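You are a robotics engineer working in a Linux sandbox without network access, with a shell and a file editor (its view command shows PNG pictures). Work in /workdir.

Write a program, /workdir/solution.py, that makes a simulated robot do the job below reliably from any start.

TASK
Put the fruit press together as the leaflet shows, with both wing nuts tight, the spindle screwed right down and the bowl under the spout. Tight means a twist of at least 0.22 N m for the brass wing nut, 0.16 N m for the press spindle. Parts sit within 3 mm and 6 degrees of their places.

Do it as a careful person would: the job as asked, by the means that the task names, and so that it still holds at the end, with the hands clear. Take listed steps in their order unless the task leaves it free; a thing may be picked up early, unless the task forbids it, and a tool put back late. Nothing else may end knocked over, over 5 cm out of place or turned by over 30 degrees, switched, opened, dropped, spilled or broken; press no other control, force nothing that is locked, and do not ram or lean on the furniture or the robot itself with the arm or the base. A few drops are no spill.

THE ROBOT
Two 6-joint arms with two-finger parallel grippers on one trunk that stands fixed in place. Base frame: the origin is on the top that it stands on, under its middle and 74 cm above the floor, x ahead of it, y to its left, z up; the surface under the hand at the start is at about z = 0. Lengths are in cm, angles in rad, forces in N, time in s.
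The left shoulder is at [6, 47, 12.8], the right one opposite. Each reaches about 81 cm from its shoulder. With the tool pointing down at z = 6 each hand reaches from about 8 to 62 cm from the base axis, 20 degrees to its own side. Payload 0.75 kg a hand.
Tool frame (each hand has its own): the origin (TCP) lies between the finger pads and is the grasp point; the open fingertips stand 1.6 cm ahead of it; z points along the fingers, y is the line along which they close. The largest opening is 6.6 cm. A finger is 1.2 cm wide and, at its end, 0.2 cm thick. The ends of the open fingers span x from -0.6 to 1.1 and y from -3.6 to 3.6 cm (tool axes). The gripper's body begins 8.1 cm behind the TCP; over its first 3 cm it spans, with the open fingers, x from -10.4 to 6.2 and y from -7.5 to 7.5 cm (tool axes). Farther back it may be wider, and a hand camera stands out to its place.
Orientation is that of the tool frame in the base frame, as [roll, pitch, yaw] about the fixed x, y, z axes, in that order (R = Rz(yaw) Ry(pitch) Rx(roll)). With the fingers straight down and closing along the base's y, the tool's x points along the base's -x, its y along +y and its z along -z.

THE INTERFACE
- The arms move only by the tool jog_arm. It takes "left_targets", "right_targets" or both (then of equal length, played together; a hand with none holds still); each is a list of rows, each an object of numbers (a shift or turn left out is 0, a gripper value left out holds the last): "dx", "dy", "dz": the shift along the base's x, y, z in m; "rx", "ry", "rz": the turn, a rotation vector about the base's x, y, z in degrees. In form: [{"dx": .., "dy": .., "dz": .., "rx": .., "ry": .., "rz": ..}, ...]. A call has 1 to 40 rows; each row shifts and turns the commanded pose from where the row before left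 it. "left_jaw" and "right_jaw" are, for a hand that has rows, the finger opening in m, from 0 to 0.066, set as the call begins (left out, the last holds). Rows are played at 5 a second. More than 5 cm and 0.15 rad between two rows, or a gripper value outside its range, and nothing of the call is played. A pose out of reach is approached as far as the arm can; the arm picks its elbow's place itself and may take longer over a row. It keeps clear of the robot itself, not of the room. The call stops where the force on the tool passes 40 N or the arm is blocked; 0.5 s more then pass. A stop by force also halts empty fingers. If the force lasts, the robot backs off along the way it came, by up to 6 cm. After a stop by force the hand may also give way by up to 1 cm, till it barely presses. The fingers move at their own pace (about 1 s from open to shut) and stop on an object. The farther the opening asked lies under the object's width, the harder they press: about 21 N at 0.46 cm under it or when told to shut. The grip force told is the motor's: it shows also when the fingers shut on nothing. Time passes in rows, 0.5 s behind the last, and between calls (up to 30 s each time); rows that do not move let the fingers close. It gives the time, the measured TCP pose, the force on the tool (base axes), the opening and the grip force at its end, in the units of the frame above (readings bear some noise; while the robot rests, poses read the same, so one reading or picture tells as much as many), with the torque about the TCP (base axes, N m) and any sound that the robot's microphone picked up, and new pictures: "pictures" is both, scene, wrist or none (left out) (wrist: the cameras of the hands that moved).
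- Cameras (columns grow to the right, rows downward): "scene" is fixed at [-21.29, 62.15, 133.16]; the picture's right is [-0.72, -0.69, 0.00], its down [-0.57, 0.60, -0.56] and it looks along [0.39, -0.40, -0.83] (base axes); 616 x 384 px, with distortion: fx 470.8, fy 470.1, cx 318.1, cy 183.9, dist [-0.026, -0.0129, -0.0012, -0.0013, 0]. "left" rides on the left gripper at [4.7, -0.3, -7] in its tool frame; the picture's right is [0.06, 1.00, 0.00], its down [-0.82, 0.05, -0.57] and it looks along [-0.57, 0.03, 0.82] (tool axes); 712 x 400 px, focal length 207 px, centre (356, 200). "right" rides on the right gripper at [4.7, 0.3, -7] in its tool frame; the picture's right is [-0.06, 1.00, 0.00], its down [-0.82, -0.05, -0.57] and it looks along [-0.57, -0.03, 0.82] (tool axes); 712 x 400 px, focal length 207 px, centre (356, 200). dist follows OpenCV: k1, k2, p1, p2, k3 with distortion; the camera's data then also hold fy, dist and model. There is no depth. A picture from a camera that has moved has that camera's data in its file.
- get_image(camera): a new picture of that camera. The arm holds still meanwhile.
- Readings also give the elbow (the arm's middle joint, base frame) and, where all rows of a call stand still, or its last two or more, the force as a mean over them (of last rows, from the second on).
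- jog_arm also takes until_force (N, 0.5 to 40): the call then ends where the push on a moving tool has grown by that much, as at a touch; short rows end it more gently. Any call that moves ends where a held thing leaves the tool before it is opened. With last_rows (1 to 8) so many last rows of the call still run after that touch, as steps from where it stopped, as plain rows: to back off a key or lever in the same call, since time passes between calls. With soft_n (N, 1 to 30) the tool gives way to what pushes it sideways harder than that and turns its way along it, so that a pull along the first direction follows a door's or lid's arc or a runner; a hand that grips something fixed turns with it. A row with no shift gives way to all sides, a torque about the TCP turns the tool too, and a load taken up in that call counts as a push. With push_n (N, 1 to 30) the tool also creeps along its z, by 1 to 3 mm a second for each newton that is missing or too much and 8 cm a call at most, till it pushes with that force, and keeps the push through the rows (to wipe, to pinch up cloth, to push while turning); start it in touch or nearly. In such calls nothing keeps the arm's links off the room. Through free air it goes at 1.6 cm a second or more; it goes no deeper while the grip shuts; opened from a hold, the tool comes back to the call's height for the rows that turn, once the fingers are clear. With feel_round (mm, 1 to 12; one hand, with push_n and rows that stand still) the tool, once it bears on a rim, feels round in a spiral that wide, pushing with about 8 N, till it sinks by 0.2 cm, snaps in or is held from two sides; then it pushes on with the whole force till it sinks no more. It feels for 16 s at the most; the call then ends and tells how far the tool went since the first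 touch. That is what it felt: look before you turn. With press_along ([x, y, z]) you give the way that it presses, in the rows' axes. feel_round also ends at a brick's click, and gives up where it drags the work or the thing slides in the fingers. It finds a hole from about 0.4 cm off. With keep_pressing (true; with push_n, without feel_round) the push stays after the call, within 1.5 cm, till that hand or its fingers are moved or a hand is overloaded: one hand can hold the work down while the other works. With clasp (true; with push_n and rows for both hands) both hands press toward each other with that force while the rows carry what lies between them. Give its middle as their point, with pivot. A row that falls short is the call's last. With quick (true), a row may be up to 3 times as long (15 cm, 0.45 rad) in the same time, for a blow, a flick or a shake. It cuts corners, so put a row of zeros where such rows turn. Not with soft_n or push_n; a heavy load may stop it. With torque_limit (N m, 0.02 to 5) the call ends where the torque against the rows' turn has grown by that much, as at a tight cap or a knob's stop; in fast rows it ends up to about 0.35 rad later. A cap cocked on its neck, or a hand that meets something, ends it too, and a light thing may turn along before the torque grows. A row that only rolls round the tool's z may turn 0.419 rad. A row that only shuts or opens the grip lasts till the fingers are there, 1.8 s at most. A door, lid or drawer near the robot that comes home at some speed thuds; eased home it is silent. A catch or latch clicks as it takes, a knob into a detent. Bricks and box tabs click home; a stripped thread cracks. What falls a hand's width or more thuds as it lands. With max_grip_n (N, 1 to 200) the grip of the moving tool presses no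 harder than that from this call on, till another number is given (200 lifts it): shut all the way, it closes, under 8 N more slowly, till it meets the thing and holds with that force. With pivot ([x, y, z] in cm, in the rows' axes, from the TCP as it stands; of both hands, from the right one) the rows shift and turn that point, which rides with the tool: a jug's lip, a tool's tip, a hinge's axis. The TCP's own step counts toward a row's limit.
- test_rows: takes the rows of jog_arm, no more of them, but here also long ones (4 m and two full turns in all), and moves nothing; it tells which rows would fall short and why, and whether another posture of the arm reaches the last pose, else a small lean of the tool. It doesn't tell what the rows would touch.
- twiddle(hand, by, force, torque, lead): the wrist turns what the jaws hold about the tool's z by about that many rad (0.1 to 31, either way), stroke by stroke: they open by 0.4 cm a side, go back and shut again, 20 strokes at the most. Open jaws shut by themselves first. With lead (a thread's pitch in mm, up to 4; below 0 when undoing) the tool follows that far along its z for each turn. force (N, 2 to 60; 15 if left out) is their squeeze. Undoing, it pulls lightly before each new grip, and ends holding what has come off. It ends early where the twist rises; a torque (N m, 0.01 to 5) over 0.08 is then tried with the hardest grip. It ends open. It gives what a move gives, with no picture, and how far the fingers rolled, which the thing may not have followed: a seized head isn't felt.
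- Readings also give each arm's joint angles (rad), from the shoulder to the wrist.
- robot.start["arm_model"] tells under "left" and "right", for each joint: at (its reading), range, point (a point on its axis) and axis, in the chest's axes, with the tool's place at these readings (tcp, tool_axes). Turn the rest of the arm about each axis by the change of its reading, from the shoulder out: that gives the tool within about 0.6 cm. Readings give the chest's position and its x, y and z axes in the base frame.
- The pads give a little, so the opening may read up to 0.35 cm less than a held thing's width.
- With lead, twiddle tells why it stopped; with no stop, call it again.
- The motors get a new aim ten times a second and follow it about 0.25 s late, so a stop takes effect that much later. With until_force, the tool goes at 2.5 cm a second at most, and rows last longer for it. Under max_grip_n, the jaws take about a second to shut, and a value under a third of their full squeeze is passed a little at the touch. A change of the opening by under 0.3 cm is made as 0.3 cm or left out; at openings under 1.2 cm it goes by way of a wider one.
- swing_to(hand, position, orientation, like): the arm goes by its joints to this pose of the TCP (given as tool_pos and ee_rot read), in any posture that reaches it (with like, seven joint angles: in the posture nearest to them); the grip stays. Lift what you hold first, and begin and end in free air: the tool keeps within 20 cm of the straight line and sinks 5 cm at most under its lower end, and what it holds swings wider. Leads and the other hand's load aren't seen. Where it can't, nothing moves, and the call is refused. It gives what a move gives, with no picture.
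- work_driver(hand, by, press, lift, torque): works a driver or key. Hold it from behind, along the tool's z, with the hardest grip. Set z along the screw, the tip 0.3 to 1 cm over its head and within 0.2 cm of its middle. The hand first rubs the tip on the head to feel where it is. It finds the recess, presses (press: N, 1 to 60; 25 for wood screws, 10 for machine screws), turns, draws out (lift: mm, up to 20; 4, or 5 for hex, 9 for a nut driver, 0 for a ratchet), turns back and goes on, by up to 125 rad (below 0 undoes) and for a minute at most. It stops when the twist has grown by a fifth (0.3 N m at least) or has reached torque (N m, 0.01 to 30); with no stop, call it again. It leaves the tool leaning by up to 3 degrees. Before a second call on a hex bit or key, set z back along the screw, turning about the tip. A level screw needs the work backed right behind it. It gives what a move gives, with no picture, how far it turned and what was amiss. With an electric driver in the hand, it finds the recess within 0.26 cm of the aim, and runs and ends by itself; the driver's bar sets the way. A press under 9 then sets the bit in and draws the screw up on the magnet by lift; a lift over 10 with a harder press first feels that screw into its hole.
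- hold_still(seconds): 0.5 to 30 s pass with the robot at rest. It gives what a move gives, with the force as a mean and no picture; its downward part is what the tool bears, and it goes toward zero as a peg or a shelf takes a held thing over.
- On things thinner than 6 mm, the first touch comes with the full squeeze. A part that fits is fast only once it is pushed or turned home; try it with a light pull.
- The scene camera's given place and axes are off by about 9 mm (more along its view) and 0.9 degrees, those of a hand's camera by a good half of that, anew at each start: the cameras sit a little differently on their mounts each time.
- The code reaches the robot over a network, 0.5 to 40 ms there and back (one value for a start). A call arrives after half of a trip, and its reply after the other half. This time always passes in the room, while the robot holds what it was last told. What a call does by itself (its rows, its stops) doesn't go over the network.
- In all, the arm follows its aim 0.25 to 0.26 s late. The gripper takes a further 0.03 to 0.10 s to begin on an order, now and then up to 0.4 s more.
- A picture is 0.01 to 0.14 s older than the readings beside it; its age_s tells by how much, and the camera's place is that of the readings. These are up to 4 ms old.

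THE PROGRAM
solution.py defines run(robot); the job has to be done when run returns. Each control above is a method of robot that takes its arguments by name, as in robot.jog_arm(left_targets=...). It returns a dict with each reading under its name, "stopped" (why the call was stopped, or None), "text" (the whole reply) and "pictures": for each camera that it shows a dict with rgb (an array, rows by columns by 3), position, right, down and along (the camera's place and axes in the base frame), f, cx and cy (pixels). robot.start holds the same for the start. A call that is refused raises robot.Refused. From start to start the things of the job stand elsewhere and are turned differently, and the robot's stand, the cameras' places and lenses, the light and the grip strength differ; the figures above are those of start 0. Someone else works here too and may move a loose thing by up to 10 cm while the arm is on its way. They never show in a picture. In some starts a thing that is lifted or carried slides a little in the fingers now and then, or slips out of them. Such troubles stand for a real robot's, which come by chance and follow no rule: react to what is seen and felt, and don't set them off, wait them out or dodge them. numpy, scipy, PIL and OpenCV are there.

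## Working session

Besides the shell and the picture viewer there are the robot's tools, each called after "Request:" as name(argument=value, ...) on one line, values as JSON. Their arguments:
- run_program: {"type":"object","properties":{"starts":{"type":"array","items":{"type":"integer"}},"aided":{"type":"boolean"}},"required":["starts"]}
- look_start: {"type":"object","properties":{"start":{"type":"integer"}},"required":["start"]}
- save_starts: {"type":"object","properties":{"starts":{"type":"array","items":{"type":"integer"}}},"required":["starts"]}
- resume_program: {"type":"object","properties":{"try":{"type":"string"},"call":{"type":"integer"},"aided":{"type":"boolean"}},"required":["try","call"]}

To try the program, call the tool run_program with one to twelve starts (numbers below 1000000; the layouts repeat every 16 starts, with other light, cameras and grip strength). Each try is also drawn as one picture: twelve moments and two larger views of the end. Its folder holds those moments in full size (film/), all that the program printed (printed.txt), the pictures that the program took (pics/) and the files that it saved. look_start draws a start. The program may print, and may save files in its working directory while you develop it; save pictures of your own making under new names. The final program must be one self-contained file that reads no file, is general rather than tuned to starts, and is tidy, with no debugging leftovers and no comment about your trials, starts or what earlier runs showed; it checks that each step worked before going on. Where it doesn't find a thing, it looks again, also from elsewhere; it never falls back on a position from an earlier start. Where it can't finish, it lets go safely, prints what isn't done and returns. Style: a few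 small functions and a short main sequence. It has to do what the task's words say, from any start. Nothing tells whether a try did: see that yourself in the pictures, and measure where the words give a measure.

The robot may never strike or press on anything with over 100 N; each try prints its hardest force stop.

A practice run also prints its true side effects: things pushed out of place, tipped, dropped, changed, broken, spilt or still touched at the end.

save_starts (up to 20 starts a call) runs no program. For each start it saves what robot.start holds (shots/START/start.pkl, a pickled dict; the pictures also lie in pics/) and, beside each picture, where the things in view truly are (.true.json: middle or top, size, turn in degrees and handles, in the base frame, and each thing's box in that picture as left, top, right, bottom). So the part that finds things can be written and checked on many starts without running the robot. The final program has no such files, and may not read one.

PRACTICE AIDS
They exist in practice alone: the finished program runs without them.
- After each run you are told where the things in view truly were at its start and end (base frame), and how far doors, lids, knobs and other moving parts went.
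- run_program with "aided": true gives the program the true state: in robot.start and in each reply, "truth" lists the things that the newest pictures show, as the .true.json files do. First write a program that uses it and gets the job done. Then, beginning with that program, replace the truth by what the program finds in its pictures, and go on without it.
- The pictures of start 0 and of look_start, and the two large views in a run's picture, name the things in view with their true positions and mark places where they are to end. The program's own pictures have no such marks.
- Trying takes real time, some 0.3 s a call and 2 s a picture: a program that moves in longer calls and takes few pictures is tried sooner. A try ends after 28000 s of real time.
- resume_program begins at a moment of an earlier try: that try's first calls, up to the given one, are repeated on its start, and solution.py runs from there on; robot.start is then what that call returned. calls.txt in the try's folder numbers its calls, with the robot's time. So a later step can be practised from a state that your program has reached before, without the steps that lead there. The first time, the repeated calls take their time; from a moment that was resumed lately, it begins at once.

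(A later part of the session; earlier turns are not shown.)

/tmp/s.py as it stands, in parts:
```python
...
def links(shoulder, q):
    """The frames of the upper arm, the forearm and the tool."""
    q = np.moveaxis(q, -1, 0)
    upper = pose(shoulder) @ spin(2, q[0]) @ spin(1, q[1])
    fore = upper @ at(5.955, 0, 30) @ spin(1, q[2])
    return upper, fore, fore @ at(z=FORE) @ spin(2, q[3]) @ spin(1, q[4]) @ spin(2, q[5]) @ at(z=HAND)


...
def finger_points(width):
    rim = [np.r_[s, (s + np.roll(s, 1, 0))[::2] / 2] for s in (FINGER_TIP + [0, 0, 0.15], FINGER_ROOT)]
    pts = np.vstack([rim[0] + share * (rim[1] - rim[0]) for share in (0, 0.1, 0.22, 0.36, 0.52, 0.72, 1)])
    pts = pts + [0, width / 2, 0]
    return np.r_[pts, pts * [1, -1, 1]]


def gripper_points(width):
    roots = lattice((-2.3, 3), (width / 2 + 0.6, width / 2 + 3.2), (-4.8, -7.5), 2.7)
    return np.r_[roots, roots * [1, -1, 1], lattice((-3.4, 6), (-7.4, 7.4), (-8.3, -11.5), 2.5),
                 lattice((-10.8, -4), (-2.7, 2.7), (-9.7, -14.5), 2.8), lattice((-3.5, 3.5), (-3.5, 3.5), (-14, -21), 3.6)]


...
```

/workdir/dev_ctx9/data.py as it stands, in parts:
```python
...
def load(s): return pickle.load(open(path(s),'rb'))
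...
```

```bash
cd /workdir/dev; cat job.py
```

```text
from hands import *

# ---------------------------------------------------------------- the job

ENTRY = dict(grid=1.4, plate=0, block=0, stave=1.4, hoop=1.4, beam=2.75, nut=0.6, spindle=0.45, bowl=0)
SHORT = dict(hoop=0.8)
LOOSE = ('grid', 'plate', 'block', 'bowl')
PECKS = ((0, 0), (0, 0), (0.12, 0), (-0.12, 0), (0, 0.1), (0, -0.1), (0.24, 0), (-0.24, 0),
         (0.12, 0.1), (-0.12, -0.1), (0.12, -0.1), (-0.12, 0.1), (0.36, 0), (-0.36, 0))
Thread = namedtuple('Thread', 'seat pitch hub fork depth play torque')
THREADS = dict(nut=Thread(17.86, 0.125, 0.92, 0.9, 0.55, 45, 0.22), spindle=Thread(14.2, 0.8, 1.1, 6.2, 1.1, 32, 0.16))


def caught(arm):
    """Start the held part in its thread with a small turn; a light pull tells whether it has taken."""
    arm.slide(at(z=-0.4) @ arm.tool, 0.3)
    arm.slide(at(z=-0.1) @ arm.tool @ arm.grasp @ at(yaw=-6) @ inv(arm.grasp), 0.5)
    start = arm.tool[2, 3]
    for pulls in range(1, 9):
        arm.slide(at(z=0.6) @ arm.tool, 0.4)
        note('caught', arm.tool[2, 3] - start, arm.force)  # dev
        if arm.tool[2, 3] - start > 0.35:
            return False
        if arm.force[2] < (-10 if pulls < 5 else -5):
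            break
    arm.slide(at(z=0.9 - 0.6 * min(pulls, 5)) @ arm.tool, 0.4)
    return True


def seat(bench, arm, goal):
    """Put the held part in its place on the press, pecking round about for a place that holds it closely."""
    kind = arm.held.kind
    entry, short = ENTRY[kind], SHORT.get(kind, 0)
    above = at(-2.8, 0, 0.6) @ goal if kind == 'bowl' else at(z=max(LIFT[kind], entry + 1)) @ goal
    heights = [entry - 0.6] * (entry - short > 1) + [short or -0.15] * (1 + (kind == 'spindle'))
    bench.travel(arm, bench.press.T @ above @ inv(arm.grasp))
    bench.hover(arm, bench.sight(bench.inspect(arm)) @ above, 1)
    bench.sight(bench.inspect(arm))
    seen = bench.consensus(arm, goal)
    for k, peck in enumerate([(0, 0)] * 5 if kind in LOOSE else PECKS):
        T = seen @ pose(put(at(yaw=yaw_of(goal @ inv(arm.grasp))), (*peck, 0))) @ goal
        bench.hover(arm, at(z=(0 if kind in LOOSE and k else entry) + 0.35) @ T)
        if bench.lower(arm, T, (0.15, 0.06) if kind in LOOSE else heights, 0.5 if kind == 'nut' else 0.35):
            off = np.linalg.norm((arm.tool @ arm.grasp - T)[:2, 3])
            if off < 0.1 + 0.03 * k if kind in LOOSE else kind not in THREADS or caught(arm):
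                return bench.release(arm)
        bench.check(arm.slide(at(z=0.6) @ arm.tool, 0.4))
        bench.inspect(arm)
    raise Mishap(f'the {kind} does not go in')


def seat_beam(bench, arm, goal):
    """Thread the beam on the studs. It hides them, so the press is sighted from both sides first."""
    above, offsets = at(z=LIFT['beam']) @ goal, []
    for x in (-5, 5):
        T = bench.press.T @ at(x) @ above @ inv(arm.grasp)
        if reachable(arm.solve(T)):
            bench.travel(arm, T)
            offsets.append(step_of(inv(bench.press.T) @ bench.sight(bench.inspect(arm))))
    seen = bench.press.T @ nudge(np.mean(offsets or [np.zeros(6)], 0))
    for x, y in PECKS:
        T = seen @ goal @ at(x, y)
        bench.hover(arm, at(z=ENTRY['beam'] + 0.8) @ T, 2)
        bench.inspect(arm)
        bench.hover(arm, at(z=ENTRY['beam'] + 0.45) @ T)
        bench.lower(arm, T, [ENTRY['beam'] - 0.5])
        for swing in (0.8, 1.6, 2.4, 0):
            bench.inspect(arm, SLID_GRASP)
            holes = put(arm.held.T, [(POST, 0, 0), (-POST, 0, 0)])
            depth = STUD_TOP - put(inv(seen), holes)[:, 2]
            note('depth', depth, arm.force)  # dev
            if depth.min() > 0.25:
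                for height in (1.4, 0.6, -0.1):
                    bench.lower(arm, seen @ goal, [height])
                    bench.inspect(arm, SLID_GRASP)
                return bench.release(arm)
            if np.ptp(depth) < 0.4 or not swing:
                break
            stud = pose(holes[depth.argmax()])
            way = [stud @ at(z=-down, yaw=side * swing) @ inv(stud) @ arm.tool for down, side in ((0.05, 1), (0.15, -1), (0.2, 0))]
            bench.check(arm.sweep(arm.solve(np.array(way)), 0.08))
        bench.check(arm.slide(at(z=LIFT['beam'] + 1) @ T @ inv(arm.grasp), 0.4))
    raise Mishap('the beam does not go on')


def nearest_seat(bench, thing, place):
    return min((bench.press.T @ T for T in place), key=lambda T: abs(step_of(inv(T) @ thing.T)[5]))


def sits(bench, thing, place):
    """Whether a part is well within the play that its place allows; a screwed one may be down to its seat."""
    goal = Thing(thing.kind, nearest_seat(bench, thing, place))
    off, turned = thing.middle - goal.middle, step_of(inv(goal.T) @ thing.T)[3:]
    askew = np.linalg.norm(turned[:2] if len(place) > 8 else turned)
    sunk = place[0][2, 3] - THREADS[thing.kind].seat if thing.kind in THREADS else 0
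    aside, lean = (0.2, 0.09) if thing.kind in LOOSE else (0.7, 0.15)
    return np.hypot(*off[:2]) < aside and -0.3 - sunk < off[2] < 0.3 and askew < lean


def centre(bench, hoop, goal):
    """The hoop has play with the staves: push it to the middle with the pad of one finger."""
    pads = np.array([put(goal @ grip.T, PAD)[:2] for grip in NUDGES])
    ways = unit(pads * (np.linalg.norm(pads, axis=1, keepdims=True) - 7))
    costs = np.vstack([effort(bench.room(hoop), arm, 'hoop', [bench.press.T @ goal], NUDGES) for arm in bench.arms])
    for k in range(6):
        off = (inv(bench.press.T) @ hoop.T)[:2, 3]
        cost = costs + [grip.cost for grip in NUDGES] + 20 * ways @ unit(off)
        i, j = np.unravel_index(cost.argmin(), cost.shape)
        arm, grip = bench.arms[i], NUDGES[j]
        note('CENTRE', off, cost.min(), arm.name, put(goal @ grip.T, PAD))  # dev
        if np.hypot(*off) < 0.17 or cost.min() > -5:
            return
        bench.travel(arm, bench.press.T @ goal @ grip.T @ at(z=-BACK), jaw=grip.opening)
        T = bench.sight(arm.look()) @ goal @ grip.T
        arm.settle(T @ at(z=0.2 - BACK), within=0.1)
        bench.check(arm.slide(T @ at(z=-0.4), 0.6))
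        arm.settle(T, tries=3)
        arm.play([], hold=5, jaw=grip.width - 0.04 * k)
        note('nudged', change(T, arm.tool), arm.width, arm.force)  # dev
        arm.play([], hold=4, jaw=grip.opening)
        bench.check(arm.slide(T @ at(z=-BACK), 0.7))
        bench.measure(arm, hoop, [inv(bench.press.T) @ hoop.T, goal])


def plan(bench, thing, place, shunned=(), relays=True):
    """The cost, arm, grip and goal of a part's next move, and whether that goal is on the press."""
    room, kind = bench.room(thing), thing.kind
    if kind in FALLS and thing.T[2, 2] < 0.7:
        return plan_righting(bench, room, thing, shunned)
    goals, stops = [bench.press.T @ at(z=SHORT.get(kind, 0)) @ T for T in place], []
    cost, arm, grip, k = hops(room, bench.arms, thing, GRIPS[kind], goals, stops, shunned)
    if cost > 8 and relays:
        rest, period, _ = RESTS[kind][0]
        stops = stopovers(room, thing.shape, rest, range(0, max(period, 15), 15))
        cost, arm, grip, k = hops(room, bench.arms, thing, GRIPS[kind], goals, stops, shunned)
    return cost, arm, grip, [*place, *stops][k], k < len(place)


def plan_righting(bench, room, thing, shunned):
    """The next move toward standing a fallen part up on the table."""
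    fall = max(FALLS[thing.kind], key=lambda fall: fall.rest[2, :3] @ thing.T[2, :3])
    goals, stops = (stopovers(room, thing.shape, rest, range(0, 360, 15)) for rest in (fall.righted, fall.rest))
    cost, arm, grip, k = hops(room, bench.arms, thing, fall.grips, goals, stops, shunned)
    return cost, arm, grip, [*goals, *stops][k], False


def move(bench, thing, place, shunned):
    """Take a part one move on: to its place, or to the table where one grip can't do it."""
    cost, arm, grip, goal, last = plan(bench, thing, place, shunned)
    note('PLAN', thing.kind, cost, arm.name, grip.width, 'tilt', round(np.degrees(np.arccos(-(thing.T @ grip.T)[2, 2]))), goal[:3, 3], 'up%.1f' % goal[2, 2], last)  # dev
    if cost == np.inf:
        return bench.shove(thing)
    shunned.append((arm, grip))
    bench.take(arm, thing, grip)
    if last:
        (seat_beam if thing.kind == 'beam' else seat)(bench, arm, goal)
        bench.measure(arm, thing, [inv(bench.press.T) @ thing.T, goal])
    else:
        bench.set_down(arm, goal)
    shunned.pop()
    if last and not sits(bench, thing, place):
        note('MISHAP', 'not in place')  # dev
        bench.relocate(thing)


def install(bench, kind, place):
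    """Bring a part to its place and screw it down if it has a thread, anew after a mishap."""
    thing = min((t for t in bench.all(kind) if not t.placed), key=lambda t: plan(bench, t, place, relays=False)[0])
    shunned = []
    for _ in range(14):
        try:
            if not sits(bench, thing, place):
                move(bench, thing, place, shunned)
            if sits(bench, thing, place):
                if kind in THREADS:
                    keep(bench, kind + '_in%d' % sum(t.placed for t in bench.all(kind)))  # dev
                    screw(bench, thing, place[0])
                elif kind == 'hoop':
                    centre(bench, thing, place[0])
                elif kind not in LOOSE:
                    thing.T = nearest_seat(bench, thing, place)
                thing.placed = True
                return
        except Mishap as mishap:
            note('MISHAP', mishap, truth(thing))  # dev
            if isinstance(mishap, Gone) or any(arm.held and not arm.holds for arm in bench.arms):
                del shunned[-1:]
            bench.recover(thing)
    raise Mishap(f'the {kind} could not be put in its place')


def hardest_first(bench, kind):
    """The places of a kind, those first that are the hardest to get at once the others are filled."""
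    def cost(place):
        filled = [(SHAPES[kind], bench.press.T @ other[0]) for other in PLACES[kind] if other is not place]
        room = Room([thing.body for thing in bench.things if thing.kind != kind] + filled, bench.extent)
        return min((effort(room, arm, kind, [bench.press.T @ T for T in place], GRIPS[kind])
                    + [grip.cost for grip in GRIPS[kind]]).min() for arm in bench.arms)

    return sorted(PLACES[kind], key=cost, reverse=True) if len(PLACES[kind]) > 1 else PLACES[kind]


def fork(arm, thing):
    """The tool pose, as upright as the reach allows, with the open fingers astride a screwed part, and its tilt."""
    thread = THREADS[thing.kind]
    away = np.degrees(np.arctan2(*(thing.T[:3, 3] - arm.shoulder)[1::-1]))
    for tilt in range(0, 36, 2):
        rise = max(0, 1.4 * np.sin(np.radians(tilt)) + thread.depth - thread.fork + 0.35)
        centre = pose(put(thing.T, (0, 0, thread.fork + rise))) @ turn('z', away) @ turn('y', -tilt)
        tools = np.array([centre @ turn('z', yaw_of(thing.T) - away + flip) @ DOWN @ at(z=thread.depth - 1.54)
                          for flip in (0, 180)])
        q, back = arm.solve(tools), arm.solve(tools @ at(z=-BACK))
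        if span(q).max() < REACH - 1 and span(back).max() < REACH - 0.3 and back[:, 4].max() < HIGH[4] - 0.04:
            return tools[np.where(q[:, 5] > LOW[5], q[:, 5], 9).argmin()], tilt
    return None, np.inf


def unhook(arm, T, opening):
    """Draw the fork back from T; where the part holds on to it, turn back farther and try again."""
    for k, back in enumerate((0.3, 0.8, 0.8)):
        arm.sweep([arm.q - [0, 0, 0, 0, 0, back]], jaw=opening + 1 + k)
        for height in (BACK / 2, BACK):
            depth = put(inv(T), arm.tool[:3, 3])[2]
            if not arm.reach(arm.tool @ at(z=-max(height + depth, 0.3)), 1) and arm.force @ T[:3, 2] > 7:
                note('MISHAP', 'fork stuck', change(T, arm.tool), arm.force)  # dev
                break
        else:
            return


def stroke(arm, thing, sink):
    """Set the fork on a screwed part and turn it on by up to half a turn, aiming lower by sink as it tends to climb.

    Returns whether the twist stopped it at once, and how far the fork climbed."""
    thread, (T, tilt) = THREADS[thing.kind], fork(arm, thing)
    opening = 2 * thread.hub + 0.3 + 1.7 * thread.depth * np.tan(np.radians(tilt))
    if abs(arm.solve(T) - arm.q)[5] > 0.3:
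        arm.sweep([arm.solve(T @ at(z=-BACK))])
    arm.slide(T @ at(z=0.3 - BACK))
    arm.settle(T @ at(z=0.3 - BACK), within=0.15, tries=2)
    tight, climb = False, 0.0
    if arm.reach(T @ at(z=-1.2), 0.7) and arm.reach(T @ at(z=-0.2), 0.5):
        arm.settle(T, within=0.15, tries=2)
        arm.play([], hold=2, jaw=opening)
        start, end = arm.q, arm.solve(arm.tool @ at(z=sink))
        note('fork', tilt, change(T, arm.tool), np.degrees(start[5]), sink)  # dev
        end[5] = min(start[5] + np.radians(225), 2.85)
        stopped = arm.sweep([end], torque_limit=thread.torque + 0.12)
        turned = max(0, np.degrees(arm.q[5] - start[5]) - thread.play)
        note('turned', turned, change(T, arm.tool)[:3], arm.force, arm.link.reply[arm.name + '_ft_torque'], arm.width)  # dev
        tight, climb = 'torque' in (stopped or '') and turned < 20, -put(inv(T), arm.tool[:3, 3])[2]
        thing.T = thing.T @ at(z=-thread.pitch * turned / 360, yaw=-turned)
    else: note('MISHAP', 'fork blocked', change(T, arm.tool), arm.force)  # dev
    unhook(arm, T, opening)
    return tight, climb


def screw(bench, thing, goal):
    """Turn a nut or the spindle down till, on its seat, the twist has stopped it at once twice running."""
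    thread, stops, sink = THREADS[thing.kind], 0, 0.1
    arm = min(bench.arms, key=lambda arm: fork(arm, thing)[1])
    bench.travel(arm, fork(arm, thing)[0] @ at(z=-BACK), jaw=2 * thread.hub + 1.5)
    for _ in range(50):
        guesses = [inv(bench.press.T) @ thing.T @ at(yaw=yaw) for yaw in range(0, 180, 20)]
        found = bench.measure(arm, thing, guesses, (0.1, 0.1, 0.4, 0.01, 0.01, 0.3))
        thing.T = bench.press.T @ at(*goal[:2, 3], found[2, 3], yaw_of(found))
        if stops >= 2 and found[2, 3] < thread.seat + 0.25:
            return
        tight, climb = stroke(arm, thing, sink)
        stops, sink = (stops + 1) * tight, np.clip(sink + 0.5 * (climb - 0.15), 0, 0.5)
        arm.sweep([arm.solve(fork(arm, thing)[0] @ at(z=-BACK))])
    raise Mishap(f'the {thing.kind} does not get tight')
```

```bash
cd /workdir/dev; cat dbg.py rep.py q6.py replay.py fin.py; ls /workdir/runs | tail -14; grep -n "MISHAP\|PLAN\|RELOC\|REFIT\|spot" /workdir/runs/042_start55/notes.txt | tail -40 | cut -c1-200
```

```text
"""development helpers: notes and overlay pictures"""
from eye import *
import os,pickle,vw
np.set_printoptions(precision=2,suppress=True,linewidth=200)
class D: n=0; link=None; on=True; out=None; extra=0
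def note(*a):
    if D.on: print('[%s]'%(len(D.link.robot.log)-1+D.link.robot.base if D.link else ''),*[round(float(x),2) if isinstance(x,(float,np.floating)) else x for x in a],flush=True,file=D.out)
def change(A,B):
    return np.r_[(B[:3,3]-A[:3,3])*10,np.degrees(step_of(B@inv(A))[3:])].round(1)
def show(v,bodies,others=(),s=1.5,tag=''):
    if not D.on: return
    im=vw.big(vw.up(np.clip(v.rgb,0,255),.7),s)
    for i,(sh,T) in enumerate(bodies):
        L=outline(v,sh,T,bodies[:i]+bodies[i+1:]+list(others),gap=4)
        for u,w in (v.size-.5-L['uv'])*s-.5: cv2.circle(im,(int(u*4),int(w*4)),3,((255,255,0),(0,255,255),(255,0,255))[i%3],-1,cv2.LINE_AA,2)
    os.makedirs('o',exist_ok=True)
    cv2.imwrite('o/%04d%s.jpg'%(len(D.link.robot.log)-1+D.link.robot.base,tag),im,[1,92])
def keep(bench,name):
    r=bench.link.robot; bench.link.robot=None; rep=bench.link.reply; bench.link.reply=None
    pickle.dump((len(r.log)-1+r.base,bench),open(name+'.pkl','wb')); bench.link.robot=r; bench.link.reply=rep
    note('KEPT',name)
def restore(robot,path):
    n,bench=pickle.load(open(path,'rb')); robot.base=n; bench.link.robot=robot; bench.link.reply=robot.start; D.link=bench.link
    from parts import SHAPES
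    for t in bench.things: t.shape=SHAPES[t.kind]; t.origin=getattr(t,'origin',t.T)
    for a in bench.arms: a.sightings=getattr(a,'sightings',[])
    return bench
def nearest_truth(thing,p=None):
    L=[t for t in D.link.reply.get('truth') or [] if thing.kind in t['name']]
    return min(L,key=lambda t:np.linalg.norm(np.array(t['centre'])-(thing.middle if p is None else p)),default=None)
def truth(thing,press=None):
    t=nearest_truth(thing)
    if not t: return ''
    c=np.array(t['centre'])
    if press is not None:
        p=press.T[:2,3]; c[:2]-=[31+5*round((p[0]-31)/5),5*round(p[1]/5)]
    return 'T %s y%d t%d f%.1f'%(c.round(1),t['yaw'],t['tilt'],t['foot_top_z'][0])
def hang(arm):
    t=nearest_truth(arm.held,arm.tool[:3,3])
    return 'hang %.1f t%d'%(t['centre'][2]-arm.tool[2,3],t['tilt']) if t and np.linalg.norm(t['centre']-arm.tool[:3,3])<9.5 else ''
"""compact report of runs: rep.py 025 [starts]"""
import os,sys,glob,re
for d in sorted(glob.glob(f'/workdir/runs/{sys.argv[1]}_*'),key=lambda d:int(d.split('start')[1])):
    if sys.argv[2:] and d.split('start')[1] not in sys.argv[2:]: continue
    L=open(d+'/notes.txt').read().split('\n'); out=[]; ev=[]; pecks=0; strokes=0; cur=''
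    for l in L:
        m=re.match(r'\[(\d+)\] (\S+) ?(.*)',l)
        if not m: continue
        i,k,r=m.groups()
        if k=='PLAN':
            w=r.split(); cur=w[0]; pecks=0; out.append('%s%s%s%s'%(cur[:2] if not out or cur[:2]!=last else '',w[2][0].upper() if w[-1]=='True' else w[2][0],w[5],'w'*(w[3]=='4.4'))); last=cur[:2]
        if k=='hover': pecks+=1
        if k=='measure' and pecks: 
            if pecks>2+(cur=='beam')*0: out[-1]+='(%d)'%(pecks-1 if cur!='beam' else pecks//2)
            pecks=0
        if k=='turned': strokes+=1
        if k=='KEPT' and r.endswith('t'): out.append('s%d'%strokes); strokes=0
        if 'for practice' in r or 'thud' in r: continue
        if k in('MISHAP','RELOCATE','DONE','DROP','SHOVE','REFIT','CENTRE') or k=='SLID' and max(abs(float(x)) for x in re.findall(r'-?[0-9.]+',r.split(']')[1]))>6 or k=='!!' and 'torque grew' not in r and 'held thing left' not in r: ev.append('   %s %s %s %s'%(i,cur,k,re.sub(r'\s+',' ',r.replace('; the commanded pose is now the measured one',''))[:130]))
    print(d.split('/')[-1],' '.join(out)); print('\n'.join(ev[:int(os.environ.get('N',16))]))
import sys,pickle,numpy as np
np.set_printoptions(precision=2,suppress=True,linewidth=200)
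base,log=pickle.load(open(f'/workdir/runs/{sys.argv[1]}/log.pkl','rb'))
for i in range(int(sys.argv[2]),int(sys.argv[3])+1):
    c,kw,r=log[i-1-base]; a='left' if 'left_targets' in kw else 'right'; R=kw[a+'_targets']
    s=np.array([[x.get(k,0) for k in ('dx','dy','dz','rx','ry','rz')] for x in R]).sum(0)*[100,100,100,1,1,1]
    print(i,a[0],len(R),s.round(1),{k:(round(v,3) if isinstance(v,float) else v) for k,v in kw.items() if 'targets' not in k},'->',r[a+'_tool_pos'],r[a+'_force'],r[a+'_gripper_width'],(r['stopped'] or '')[:40], [ (t['centre'],t['tilt']) for t in r.get('truth') or [] if sys.argv[4:] and sys.argv[4] in t['name']][:2])
"""offline stand-in for the robot: gives back a run's logged replies and pictures"""
import pickle,glob,json,cv2,numpy as np,os
from job import *
def picture(f):
    p=json.load(open(f[:-3]+'json')); p['rgb']=np.ascontiguousarray(cv2.imread(f)[:,:,::-1]); return p
class Replay:
    class Refused(Exception): pass
    def __init__(s,run,at=0):
        s.dir=d='/workdir/runs/'+run; s.base,s.all=pickle.load(open(d+'/log.pkl','rb'))
        F=sorted(glob.glob(d+'/pics/*_left.png')+glob.glob(d+'/pics/*_right.png'),key=lambda f:int(os.path.basename(f).split('_')[0]))
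        first=[f for f in F if os.path.basename(f).startswith('000')]; F=[f for f in F if f not in first]
        idx=[i for i,(c,kw,r) in enumerate(s.all) if kw.get('pictures')]
        assert len(idx)==len(F),(len(idx),len(F)); s.files=dict(zip(idx,F))
        s.log=[None]*(1+at-s.base if at else 1)
        if at: s.start=s.reply(at-s.base-1)
        else:
            n=int(run.split('start')[1]); s.start=pickle.load(open(d+'/start.pkl' if os.path.exists(d+'/start.pkl') else f'/workdir/shots/{n}/start.pkl','rb'))
    def reply(s,i):
        r=dict(s.all[i][2]); r['pictures']={}
        if i in s.files: r['pictures'][s.files[i].split('_')[-1][:-4]]=picture(s.files[i])
        return r
    def jog_arm(s,**kw):
        i=len(s.log)-1; s.log.append(None)
        old=s.all[i][1]; assert set(old)==set(kw),('diverged',i+1+s.base,old.keys(),kw.keys())
        return s.reply(i)
def bench_at(run,name):
    """the bench of a checkpoint, and the replay that goes on from it"""
    path=f'/workdir/runs/{run}/{name}.pkl'; n=pickle.load(open(path,'rb'))[0]
    R=Replay(run,n); base=R.base; b=restore(R,path); R.base=base; return b,R
def view_at(b,R,call):
    """the view that a call returned"""
    b.link.reply=R.reply(call-R.base-1); name=list(b.link.reply['pictures'])[0]
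    return [a for a in b.arms if a.name==name][0].view()
def calls_with_pictures(R,a,z): return [i+1+R.base for i in R.files if a<=i+1+R.base<=z]
"""last true offsets (mm, deg) of the loose parts on the press: fin.py RUN..."""
import sys,pickle,glob,numpy as np,re
for run in sys.argv[1:]:
  for d in sorted(glob.glob(f'/workdir/runs/{run}_*')):
    base,log=pickle.load(open(d+'/log.pkl','rb')); n,b=None,None
    sys.path.insert(0,'/workdir/dev'); import job
    p=pickle.load(open(d+'/surveyed.pkl','rb'))[1].press.T[:2,3]; c0=np.array([31+5*round((p[0]-31)/5),5*round(p[1]/5)])
    out={}
    for c,kw,r in log:
        for t in r.get('truth') or []:
            for k,z,x,per in (('grid',7,0,90),('plate',9,0,0),('block',12.5,0,90),('bowl',2.8,-12.78,0)):
                o=(np.array(t['centre'][:2])-c0-[x,0])*10
                if k in t['name'] and t['centre'][2]>z and np.hypot(*o)<8 and t['centre'][2]<z+.95:
                    out.setdefault(k,[]).append('%.0f,%.0f'%tuple(o)+(' %d°'%((t['yaw']+45)%90-45) if per else ''))
    print(d[-11:],' | '.join(f'{k} {v[min(2,len(v)-1)]} > {v[-1]}' for k,v in out.items()))
041_start46
041_start47
042_start48
042_start49
042_start50
042_start51
042_start52
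042_start53
042_start55
042_start56
042_start60
042_start61
042_start62
042_start63
588:[985] spot spindle 0.3 [-1.5  0.4  1.6  2.2 -0.4  0.7]
589:[985] MISHAP the spindle is not where it was 
592:[989] REFIT spindle 1 0.62 0.49 [ 1.4 -1.1 -0.   0.4 -0.6  0.1] 
593:[989] RELOCATE spindle [ 42.72 -35.1    3.6 ] t2 
594:[989] PLAN spindle 7.73 right 2.2 tilt 48 [ 0.   0.  18.3] up1.0 True
596:[991] spot spindle 0.67 [-1.1  1.6  6.7  0.4 -1.2 -0. ]
597:[993] spot spindle 0.32 [-1.4 -2.4  2.7  1.  -0.2  0. ]
598:[993] MISHAP the spindle is not where it was 
601:[997] REFIT spindle 1 0.62 0.51 [ 1.5 -1.2 -0.   0.5 -0.2  0.1] 
602:[997] RELOCATE spindle [ 42.74 -35.1    3.6 ] t1 
603:[997] PLAN spindle 7.74 right 2.2 tilt 48 [ 0.   0.  18.3] up1.0 True
605:[999] spot spindle 0.68 [-1.   1.4  6.6  0.  -1.3 -0.4]
606:[1001] spot spindle 0.34 [-1.4  0.6  1.2  1.3 -0.4  1.3]
607:[1001] MISHAP the spindle is not where it was 
610:[1005] REFIT spindle 1 0.61 0.48 [ 0.6 -2.3  0.  -1.   0.4 -0.1] 
611:[1005] RELOCATE spindle [ 42.73 -35.13   3.6 ] t2 
612:[1005] PLAN spindle 7.71 right 2.2 tilt 47 [ 0.   0.  18.3] up1.0 True
614:[1007] spot spindle 0.67 [-1.2  2.2  6.8  1.  -1.4  0.2]
615:[1009] spot spindle 0.33 [-1.5 -1.8  2.3  1.6 -0.2  0.1]
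616:[1009] MISHAP the spindle is not where it was 
619:[1013] REFIT spindle 1 0.63 0.51 [ 0.8 -1.9  0.   0.7  0.5  0.2] 
620:[1013] RELOCATE spindle [ 42.71 -35.14   3.6 ] t2 
621:[1013] PLAN spindle 7.72 right 2.2 tilt 48 [ 0.   0.  18.3] up1.0 True
623:[1015] spot spindle 0.67 [-1.3  2.4  6.9  0.5 -1.5  0. ]
624:[1017] spot spindle 0.34 [-0.5 -2.1  2.6  1.4 -1.1 -0.5]
625:[1017] MISHAP the spindle is not where it was 
628:[1021] REFIT spindle 1 0.59 0.47 [ 1.3 -2.3 -0.  -0.1 -0.2  0.2] 
629:[1021] RELOCATE spindle [ 42.69 -35.12   3.6 ] t2 
630:[1021] PLAN spindle 7.72 right 2.2 tilt 48 [ 0.   0.  18.3] up1.0 True
632:[1023] spot spindle 0.65 [-0.6  1.9  6.5  0.5 -1.8 -0.4]
633:[1025] spot spindle 0.31 [-1.   0.3  2.   2.6 -1.2  0.3]
634:[1025] MISHAP the spindle is not where it was 
637:[1029] REFIT spindle 1 0.59 0.44 [ 0.9 -2.6  0.  -0.4  0.1 -0.1] 
638:[1029] RELOCATE spindle [ 42.73 -35.17   3.6 ] t2 
639:[1029] PLAN spindle 7.71 right 2.2 tilt 48 [ 0.   0.  18.3] up1.0 True
641:[1031] spot spindle 0.66 [-1.   2.6  6.5  0.7 -1.9  0.2]
642:[1033] spot spindle 0.33 [-1.3  0.5  1.8  2.6 -0.7  0.3]
643:[1033] MISHAP the spindle is not where it was 
646:[1037] REFIT spindle 1 0.59 0.47 [ 1.2 -2.  -0.   0.2 -0.3  0.1] 
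647:[1037] RELOCATE spindle [ 42.73 -35.13   3.6 ] t2 
```

```bash
cd /workdir/runs/042_start55; python -c "
import cv2,numpy as np
a=cv2.imread('o/1023.jpg');b=cv2.imread('o/1025.jpg')
cv2.imwrite('/workdir/v/a.png',np.vstack([a[100:600,200:900],b[100:600,200:900]]))"
```

```text
(no output)
```

View /workdir/v/a.png

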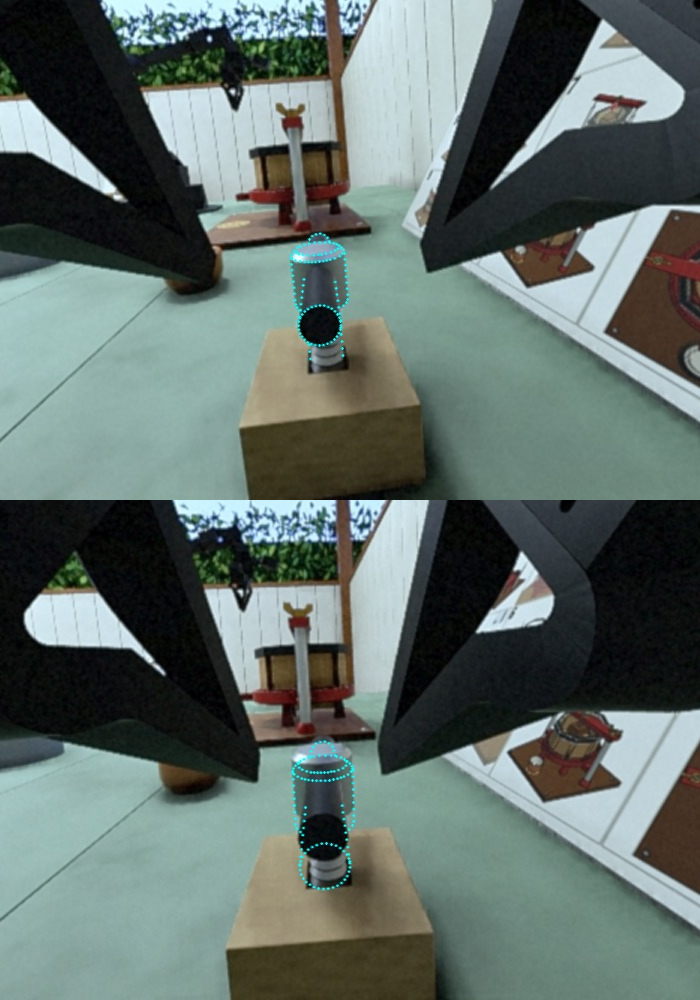

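```bash
cd /workdir/dev; grep -n "PLAN nut" /workdir/runs/042_start63/notes.txt | head -20; awk -F'[][]' '$2>=728 && $2<=760' /workdir/runs/042_start63/notes.txt | cut -c1-330 | head -50
```

```text
310:[498] PLAN nut 4.07 right 1.84 tilt 8 [  0.   -11.81  18.65] up1.0 True
321:[506] PLAN nut 4.07 right 1.84 tilt 8 [  0.   -11.81  18.65] up1.0 True
410:[728] PLAN nut 16.28 right 1.84 tilt 8 [ 15. -15.   0.] up1.0 False
419:[733] PLAN nut 18.54 right 1.84 tilt 8 [12.  -4.5  0. ] up1.0 False
428:[738] PLAN nut 21.23 right 1.84 tilt 32 [12. 15.  0.] up1.0 False
437:[743] PLAN nut 23.57 right 1.84 tilt 32 [12.  6.  0.] up1.0 False
446:[748] PLAN nut 25.28 right 1.84 tilt 8 [ 15. -15.   0.] up1.0 False
455:[753] PLAN nut 27.51 right 1.84 tilt 8 [12.  -4.5  0. ] up1.0 False
464:[758] PLAN nut 30.23 right 1.84 tilt 32 [12. 15.  0.] up1.0 False
473:[763] PLAN nut 32.56 right 1.84 tilt 32 [12.  6.  0.] up1.0 False
482:[768] PLAN nut 34.28 right 1.84 tilt 8 [ 15. -15.   0.] up1.0 False
491:[773] PLAN nut 36.52 right 1.84 tilt 8 [12.  -4.5  0. ] up1.0 False
500:[778] PLAN nut 39.23 right 1.84 tilt 32 [12. 15.  0.] up1.0 False
509:[783] PLAN nut 41.57 right 1.84 tilt 32 [12.  6.  0.] up1.0 False
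518:[788] PLAN nut 43.28 right 1.84 tilt 8 [ 15. -15.   0.] up1.0 False
527:[793] PLAN nut 45.52 right 1.84 tilt 8 [12.  -4.5  0. ] up1.0 False
[728] press 0.53 [-0.7 -1.   1.3 -0.1 -0.4  0. ]
[728] measure nut 0.6 [ -0.05 -11.87  17.86] -170.85 0.5 T [  0.  -11.8  19. ] y9 t0 f17.9
[728] KEPT nut0t
[728] PLAN nut 16.28 right 1.84 tilt 8 [ 15. -15.   0.] up1.0 False
[728] travel right [1.9, 2.1] 17
[730] spot nut 0.64 [-0.4  0.5 -0.4 -0.  -0.1 -0.5]
[731] MISHAP the arm fell short T [ 19.8 -38.2   1.1] y122 t0 f0.0
[731] travel right [0.6, 3.1] 18
[733]   cand nut [-0. -0.  1.] 0.63 0.64 0.69 [ 20.37 -38.42   1.04]
[733]   cand nut [ 0.  1. -0.] 0.59 0.48 0.33 [ 20.68 -38.05   0.92]
[733]   cand nut [ 0.    0.81 -0.59] 0.62 0.51 0.47 [ 20.52 -38.16   0.82]
[733] RELOCATE nut [ 20.37 -38.42   1.04] t0 T [ 19.8 -38.2   1.1] y122 t0 f0.0
[733] PLAN nut 18.54 right 1.84 tilt 8 [12.  -4.5  0. ] up1.0 False
[733] travel right [3.1, 1.4] 19
[735] spot nut 0.71 [ 1.3 -1.1 -1.   0.  -0.   1.6]
[736] MISHAP the arm fell short T [ 19.8 -38.2   1.1] y122 t0 f0.0
[736] travel right [1.2, 3.1] 19
[738]   cand nut [-0. -0.  1.] 0.65 0.64 0.69 [ 20.35 -38.42   1.04]
[738]   cand nut [ 0.  1. -0.] 0.6 0.45 0.34 [ 20.58 -38.13   0.92]
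[738]   cand nut [ 0.    0.81 -0.59] 0.64 0.49 0.44 [ 20.5  -38.16   0.82]
[738] RELOCATE nut [ 20.35 -38.42   1.04] t0 T [ 19.8 -38.2   1.1] y122 t0 f0.0
[738] PLAN nut 21.23 right 1.84 tilt 32 [12. 15.  0.] up1.0 False
[738] travel right [3.1] 13
[740] spot nut 0.67 [ 1.5 -0.6 -0.2 -0.  -0.1  0.2]
[741] MISHAP the arm fell short T [ 19.8 -38.2   1.1] y122 t0 f0.0
[741] travel right [2.1] 13
[743]   cand nut [-0. -0.  1.] 0.64 0.65 0.74 [ 20.39 -38.42   1.04]
[743]   cand nut [ 0.  1. -0.] 0.59 0.41 0.31 [ 20.71 -38.1    0.92]
[743]   cand nut [ 0.    0.81 -0.59] 0.65 0.46 0.42 [ 20.19 -38.27   0.82]
[743] RELOCATE nut [ 20.39 -38.42   1.04] t0 T [ 19.8 -38.2   1.1] y122 t0 f0.0
[743] PLAN nut 23.57 right 1.84 tilt 32 [12.  6.  0.] up1.0 False
[743] travel right [2.1] 19
[745] spot nut 0.69 [ 1.  -0.9 -0.6  0.1  0.   1.1]
[746] MISHAP the arm fell short T [ 19.8 -38.2   1.1] y122 t0 f0.0
[746] travel right [2.1, 3.1] 21
[748]   cand nut [ 0. -0.  1.] 0.65 0.61 0.73 [ 20.38 -38.45   1.04]
[748]   cand nut [ 0.  1. -0.] 0.59 0.43 0.33 [ 20.65 -38.14   0.92]
[748]   cand nut [ 0.    0.81 -0.59] 0.65 0.51 0.47 [ 20.5  -38.21   0.82]
[748] RELOCATE nut [ 20.38 -38.45   1.04] t0 T [ 19.8 -38.2   1.1] y122 t0 f0.0
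[748] PLAN nut 25.28 right 1.84 tilt 8 [ 15. -15.   0.] up1.0 False
[748] travel right [1.7] 12
[750] spot nut 0.64 [ 0.8 -0.1 -0.3 -0.1 -0.1 -0.4]
[751] MISHAP the arm fell short T [ 19.8 -38.2   1.1] y122 t0 f0.0
[751] travel right [1.2] 15
[753]   cand nut [ 0. -0.  1.] 0.64 0.62 0.69 [ 20.42 -38.44   1.04]
[753]   cand nut [ 0.  1. -0.] 0.58 0.44 0.31 [ 20.66 -38.13   0.92]
[753]   cand nut [ 0.    0.81 -0.59] 0.66 0.49 0.46 [ 20.37 -38.19   0.82]
[753] RELOCATE nut [ 20.42 -38.44   1.04] t0 T [ 19.8 -38.2   1.1] y122 t0 f0.0
[753] PLAN nut 27.51 right 1.84 tilt 8 [12.  -4.5  0. ] up1.0 False
[753] travel right [3.1, 1.4] 19
```

```bash
cd /workdir/dev; python - <<'E'
import pickle,numpy as np
np.set_printoptions(precision=2,suppress=True,linewidth=200)
base,log=pickle.load(open('/workdir/runs/042_start63/log.pkl','rb'))
for i in (729,731,736,741,746):
    c,kw,r=log[i-1-base]
    print(i,len(kw['right_targets']),r['right_tool_pos'],r['right_ee_rot'],r['right_joint angles'],r['right_elbow'])
    print('   ',[l for l in r['text'].split('\n') if 'reach' in l])
E
python - <<'E'
# all 'out of reach' texts over recent runs
import pickle,glob,re,collections,numpy as np
C=collections.Counter()
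for d in sorted(glob.glob('/workdir/runs/04[0-2]_*')):
    try: base,log=pickle.load(open(d+'/log.pkl','rb'))
    except: continue
    for c,kw,r in log:
        if 'out of reach' in r['text']:
            l=[l for l in r['text'].split('\n') if 'out of reach' in l][0]
            C[(d[-11:],re.sub(r'[0-9.]+','#',l)[:200])]+=1
for k,v in C.items(): print(v,k)
E
```

```text
729 18 [20.4, -39.11, 10.62] [-3.127, 0.15, -1.073] [0.318, -0.586, 0.0, 2.522, 0.159, 1.222, -1.805] [-5.0, -50.6, 41.1]
    []
731 10 [19.93, -38.88, 7.57] [3.137, 0.152, -1.089] [0.344, -0.529, 0.0, 2.599, 0.166, 1.101, -1.789] [-3.4, -50.4, 41.71]
    ["right hand out of reach, approached as far as the arm can: row 4 (row 4: the arm would meet the robot's body; short by 0.5 cm and 0.0 rad)"]
736 10 [19.18, -37.74, 7.75] [-3.14, 0.127, 2.054] [0.763, -0.52, 0.0, 2.585, -0.136, 1.117, 1.911] [-1.0, -53.69, 41.8]
    ["right hand out of reach, approached as far as the arm can: row 4 (row 4: the arm would meet the robot's body; short by 1.0 cm and 0.0 rad)"]
741 10 [21.06, -39.99, 5.56] [3.108, 0.574, -1.098] [-0.113, -0.218, 0.0, 2.566, 0.482, 1.208, -2.436] [5.28, -46.91, 43.41]
    ["right hand out of reach, approached as far as the arm can: row 6 (row 6: the arm would meet the robot's body; short by 0.6 cm and 0.0 rad)"]
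746 10 [18.05, -36.01, 6.47] [3.124, 0.562, 2.053] [1.246, -0.229, 0.0, 2.529, -0.428, 1.267, 2.55] [5.71, -47.9, 43.41]
    ["right hand out of reach, approached as far as the arm can: row 5 (row 5: the arm would meet the robot's body; short by 0.9 cm and 0.0 rad)"]
1 ('041_start41', "left hand out of reach, approached as far as the arm can: row # (row #: the arm would meet the robot's body; short by # cm and # rad)")
1 ('042_start48', 'left hand out of reach, approached as far as the arm can: row # (row #: the arm is stretched; short by # cm and # rad)')
14 ('042_start63', "right hand out of reach, approached as far as the arm can: row # (row #: the arm would meet the robot's body; short by # cm and # rad)")
```

```bash
cd /workdir/dev; cat exp_rows.py rec.py; ls /workdir/runs | grep -v "^04" | tr '\n' ' '; ls /workdir/runs/*/rows* 2>/dev/null
```

```text
from job import *
import pickle
def rows_for(arm,q):
    poses=np.r_[[arm.aim],links(arm.shoulder,np.linspace(arm.q,q,13)[1:])[2]]
    return [dict(zip(('dx','dy','dz','rx','ry','rz'),np.r_[(b[:3,3]-a[:3,3])/100,np.degrees(step_of(b@inv(a))[3:])].tolist())) for a,b in zip(poses,poses[1:])]
def run(robot):
    link=Link(robot); arms=[Arm(link,n) for n in('left','right')]
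    for a in arms: a.sweep([a.solve(aimed((24,a.side*49,30),0))])
    rng=np.random.default_rng(int(robot.start['right_tool_pos'][0]*100)); out=[]
    while len(out)<500:
        a=arms[len(out)%2]
        ang=rng.uniform(-110,110); r=rng.uniform(8,34)
        p=a.shoulder*[1,1,0]+[r*np.cos(np.radians(ang)),r*np.sin(np.radians(ang)),rng.choice([1.5,3,7,12,20])]
        if len(out)%5==4: p=np.array([rng.uniform(0,25),rng.uniform(-25,25),rng.choice([1.5,7,20,30])])
        T=aimed(p,rng.uniform(-180,180),rng.choice([-20,-8,0,8,16,24,32,40,48,56])); q=a.solve(T)
        if not reachable(q): continue
        try: t=robot.test_rows(**{a.name+'_targets':rows_for(a,q)})
        except robot.Refused as e: t=dict(text='REF '+str(e))
        out.append((a.name,a.q,q,t['text']))
    pickle.dump(out,open('rows.pkl','wb'))
    print(t.keys()); print([o[3][:400] for o in out[:6]])
import pickle
from dbg import note
class Rec:
    """wraps the robot and keeps every reply"""
    def __init__(s,robot): s.r=robot; s.start=robot.start; s.Refused=robot.Refused; s.log=[('start',{},robot.start)]; s.base=0
    def __getattr__(s,n):
        def f(**kw):
            r=getattr(s.r,n)(**kw); s.log.append((n,kw,{k:v for k,v in r.items() if k!='pictures'}))
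            if r.get('stopped') or 'ound' in r['text'] or 'heard' in r['text']: note('!!',repr(r['text'][:r['text'].find('t: ')][:300]),r.get('stopped'),[l for l in r['text'].split('\n') if 'ound' in l or 'hear' in l])
            return r
        return f
    def save(s,name='log.pkl'): pickle.dump((s.base,s.log[1:]),open(name,'wb'))
002_start14 003_start0 004_start0 005_start0 006_start0 007_start0 008_start0 008_start1 008_start2 008_start3 008_start4 008_start5 008_start6 008_start7 009_start10 009_start11 009_start12 009_start13 009_start14 009_start15 009_start8 009_start9 010_start0 011_start0 012_start0 013_start0 014_start0 015_start13 016_start13 017_start13 018_start13 018_start20 018_start38 019_start13 020_start13 021_start13 022_start13 023_start13 024_start0 024_start1 024_start2 024_start3 024_start4 024_start5 025_start0 025_start1 025_start2 025_start3 025_start4 025_start5 026_start0 026_start1 027_start4 028_start4 029_start4 030_start4 031_start10 031_start6 031_start7 031_start8 031_start9 032_start10 033_start6 034_start11 034_start12 034_start13 035_start11 036_start13 037_start11 037_start12 037_start13 037_start14 037_start15 038_start11 039_start16 039_start17 039_start18 039_start19 039_start21 039_start25 039_start26 039_start27 039_start28 039_start29 039_start30 039_start31 /workdir/runs/026_start0/rows.pkl
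/workdir/runs/026_start1/rows.pkl
```

```bash
cd /workdir/dev; cat > u1.py <<'E'
import pickle,re,collections
from job import *
S=[]
for f in ('026_start0','026_start1'):
    S+=pickle.load(open(f'/workdir/runs/{f}/rows.pkl','rb'))
C=collections.Counter(re.sub(r'[0-9.]+','#',re.sub(r'\[.*?\]','[]',s[3]))[:140] for s in S)
for k,v in C.most_common(12): print(v,k)
for s in [s for s in S if 'body' in s[3]][:4]: print(s[3][:900])
E
python u1.py
```

```text
899 every row is in reach
26 left hand would fall short: row # (row #: the arm would meet the robot's body; short by # cm and # rad; no clear posture reaches the last po
21 right hand would fall short: row #, # (row #: the arm would meet the robot's body; short by # cm and # rad; no clear posture reaches the las
20 right hand would fall short: row # (row #: the arm would meet the robot's body; short by # cm and # rad; no clear posture reaches the last p
18 left hand would fall short: row #, # (row #: the arm would meet the robot's body; short by # cm and # rad; no clear posture reaches the last
7 right hand would fall short: row #, #, # (row #: the arm would meet the robot's body; short by # cm and # rad; no clear posture reaches the 
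5 left hand would fall short: row #, #, # (row #: the arm would meet the robot's body; short by # cm and # rad; no clear posture reaches the l
2 left hand would fall short: row #, #, #, # (row #: the arm would meet the robot's body; short by # cm and # rad; no clear posture reaches th
1 left hand would fall short: row # (row #: the arm would meet the robot's body; short by # cm and # rad; another posture of the arm reaches t
1 right hand would fall short: row # (row #: the arm would meet the robot's body; short by # cm and # rad; another posture of the arm reaches 
left hand would fall short: row 12 (row 12: the arm would meet the robot's body; short by 0.7 cm and 0.0 rad; no clear posture reaches the last pose from here; it does with the tool turned by [0.209, 0.157, 0.017] rad about the base axes)
right hand would fall short: row 11, 12 (row 11: the arm would meet the robot's body; short by 3.4 cm and 0.279 rad; no clear posture reaches the last pose from here)
left hand would fall short: row 10, 11, 12 (row 10: the arm would meet the robot's body; short by 0.7 cm and 0.017 rad; no clear posture reaches the last pose from here)
right hand would fall short: row 11, 12 (row 11: the arm would meet the robot's body; short by 1.3 cm and 0.122 rad; no clear posture reaches the last pose from here)
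```

```bash
cd /workdir/dev; cat > u2.py <<'E'
import pickle,re,collections
from job import *
from scipy.optimize import differential_evolution
S=[]
for f in ('026_start0','026_start1'):
    S+=pickle.load(open(f'/workdir/runs/{f}/rows.pkl','rb'))
data=[]
for name,q0,q,text in S:
    side=1 if name=='left' else -1
    bad=[int(x) for x in re.findall(r'\d+',text.split('(')[0])] if 'body' in text else []
    Q=np.linspace(q0,q,13)[1:]
    for k in range(8,12):
        if bad and k+1>bad[0]: continue
        if not bad and k<11: continue
        data.append((side,Q[k],(k+1) in bad))
side=np.array([d[0] for d in data]); Q=np.array([d[1] for d in data]); bad=np.array([d[2] for d in data])
sh=np.c_[np.full(len(side),6.),47*side,np.full(len(side),12.8)]
T=np.array([links(s,q)[2] for s,q in zip(sh,Q)])
G=gripper_points(6.6); G=np.r_[G,finger_points(6.6)]
H=np.einsum('nij,kj->nki',T[:,:3,:3],G)+T[:,None,:3,3]
near=np.hypot(*(T[:,:2,3]-sh[:,:2]).T)<36
mast=np.hypot(H[...,0],H[...,1]).min(1)
print(len(bad),bad.sum())
d=np.linalg.norm(H-(sh*[1,1,0]+[0,0,8])[:,None],axis=2).min(1)
print('bad, d/mast:',sorted((round(a,1),round(b,1)) for a,b in zip(d[bad],mast[bad])))
print('good smallest',np.sort(d[~bad])[:40].round(1), np.sort(mast[~bad])[:20].round(1))
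pickle.dump((side,Q,bad,T,H,sh),open('self.pkl','wb'))
E
python u2.py
```

```text
1233 101
bad, d/mast: [(np.float64(5.2), np.float64(30.5)), (np.float64(6.0), np.float64(45.0)), (np.float64(6.2), np.float64(41.1)), (np.float64(6.3), np.float64(24.6)), (np.float64(6.9), np.float64(39.7)), (np.float64(7.0), np.float64(46.1)), (np.float64(7.1), np.float64(41.0)), (np.float64(7.2), np.float64(26.9)), (np.float64(7.2), np.float64(30.6)), (np.float64(7.3), np.float64(52.6)), (np.float64(7.4), np.float64(50.9)), (np.float64(7.5), np.float64(43.7)), (np.float64(7.5), np.float64(52.7)), (np.float64(7.5), np.float64(54.4)), (np.float64(7.8), np.float64(33.7)), (np.float64(7.8), np.float64(34.1)), (np.float64(8.1), np.float64(54.0)), (np.float64(8.3), np.float64(39.9)), (np.float64(8.3), np.float64(48.7)), (np.float64(8.3), np.float64(53.4)), (np.float64(8.5), np.float64(21.6)), (np.float64(8.5), np.float64(53.5)), (np.float64(8.6), np.float64(32.0)), (np.float64(8.8), np.float64(52.2)), (np.float64(8.9), np.float64(24.0)), (np.float64(8.9), np.float64(24.7)), (np.float64(8.9), np.float64(48.6)), (np.float64(8.9), np.float64(53.8)), (np.float64(9.0), np.float64(52.7)), (np.float64(9.0), np.float64(56.0)), (np.float64(9.0), np.float64(56.3)), (np.float64(9.1), np.float64(44.3)), (np.float64(9.3), np.float64(32.8)), (np.float64(9.3), np.float64(35.4)), (np.float64(9.3), np.float64(36.0)), (np.float64(9.3), np.float64(48.2)), (np.float64(9.4), np.float64(38.5)), (np.float64(9.5), np.float64(24.5)), (np.float64(9.5), np.float64(43.6)), (np.float64(9.6), np.float64(31.4)), (np.float64(9.6), np.float64(45.5)), (np.float64(9.7), np.float64(25.0)), (np.float64(9.7), np.float64(43.6)), (np.float64(9.7), np.float64(44.7)), (np.float64(9.7), np.float64(55.5)), (np.float64(9.8), np.float64(22.0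)), (np.float64(9.8), np.float64(24.3)), (np.float64(9.8), np.float64(33.6)), (np.float64(9.8), np.float64(42.9)), (np.float64(9.9), np.float64(35.6)), (np.float64(10.0), np.float64(22.3)), (np.float64(10.0), np.float64(25.7)), (np.float64(10.0), np.float64(40.4)), (np.float64(10.0), np.float64(48.4)), (np.float64(10.0), np.float64(49.3)), (np.float64(10.0), np.float64(51.2)), (np.float64(10.0), np.float64(56.7)), (np.float64(10.1), np.float64(22.6)), (np.float64(10.1), np.float64(40.0)), (np.float64(10.2), np.float64(28.7)), (np.float64(10.3), np.float64(26.4)), (np.float64(10.3), np.float64(35.0)), (np.float64(10.4), np.float64(36.5)), (np.float64(10.4), np.float64(44.7)), (np.float64(10.5), np.float64(29.1)), (np.float64(10.5), np.float64(42.2)), (np.float64(10.7), np.float64(33.4)), (np.float64(10.7), np.float64(49.3)), (np.float64(10.8), np.float64(37.0)), (np.float64(10.8), np.float64(38.5)), (np.float64(11.0), np.float64(52.2)), (np.float64(11.0), np.float64(56.2)), (np.float64(11.1), np.float64(30.6)), (np.float64(11.1), np.float64(30.8)), (np.float64(11.1), np.float64(30.9)), (np.float64(11.3), np.float64(31.8)), (np.float64(11.5), np.float64(54.4)), (np.float64(11.6), np.float64(33.8)), (np.float64(11.8), np.float64(49.3)), (np.float64(28.6), np.float64(2.4)), (np.float64(29.0), np.float64(0.2)), (np.float64(34.4), np.float64(0.6)), (np.float64(35.6), np.float64(0.1)), (np.float64(36.2), np.float64(0.4)), (np.float64(36.4), np.float64(1.0)), (np.float64(39.5), np.float64(0.2)), (np.float64(40.3), np.float64(1.8)), (np.float64(40.9), np.float64(1.8)), (np.float64(41.1), np.float64(0.6)), (np.float64(41.2), np.float64(0.1)), (np.float64(41.2), np.float64(0.5)), (np.float64(41.4), np.float64(0.6)), (np.float64(41.5), np.float64(0.9)), (np.float64(43.0), np.float64(0.2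)), (np.float64(44.1), np.float64(0.5)), (np.float64(44.1), np.float64(1.1)), (np.float64(44.9), np.float64(1.1)), (np.float64(44.9), np.float64(1.4)), (np.float64(45.8), np.float64(0.4)), (np.float64(49.1), np.float64(1.6)), (np.float64(51.2), np.float64(3.1))]
good smallest [6.2 6.3 6.5 6.6 6.8 7.1 7.3 7.3 7.4 7.4 7.6 7.6 7.7 7.7 8.1 8.4 8.4 8.4 8.4 8.5 8.5 8.5 8.6 8.6 8.8 8.8 8.9 8.9 8.9 9.  9.  9.2 9.3 9.3 9.3 9.3 9.4 9.4 9.4 9.4] [0.2 0.3 0.4 0.5 0.5 0.5 0.6 0.7 0.7 0.8 0.9 0.9 1.  1.1 1.1 1.2 1.3 1.4 1.5 1.5]
```

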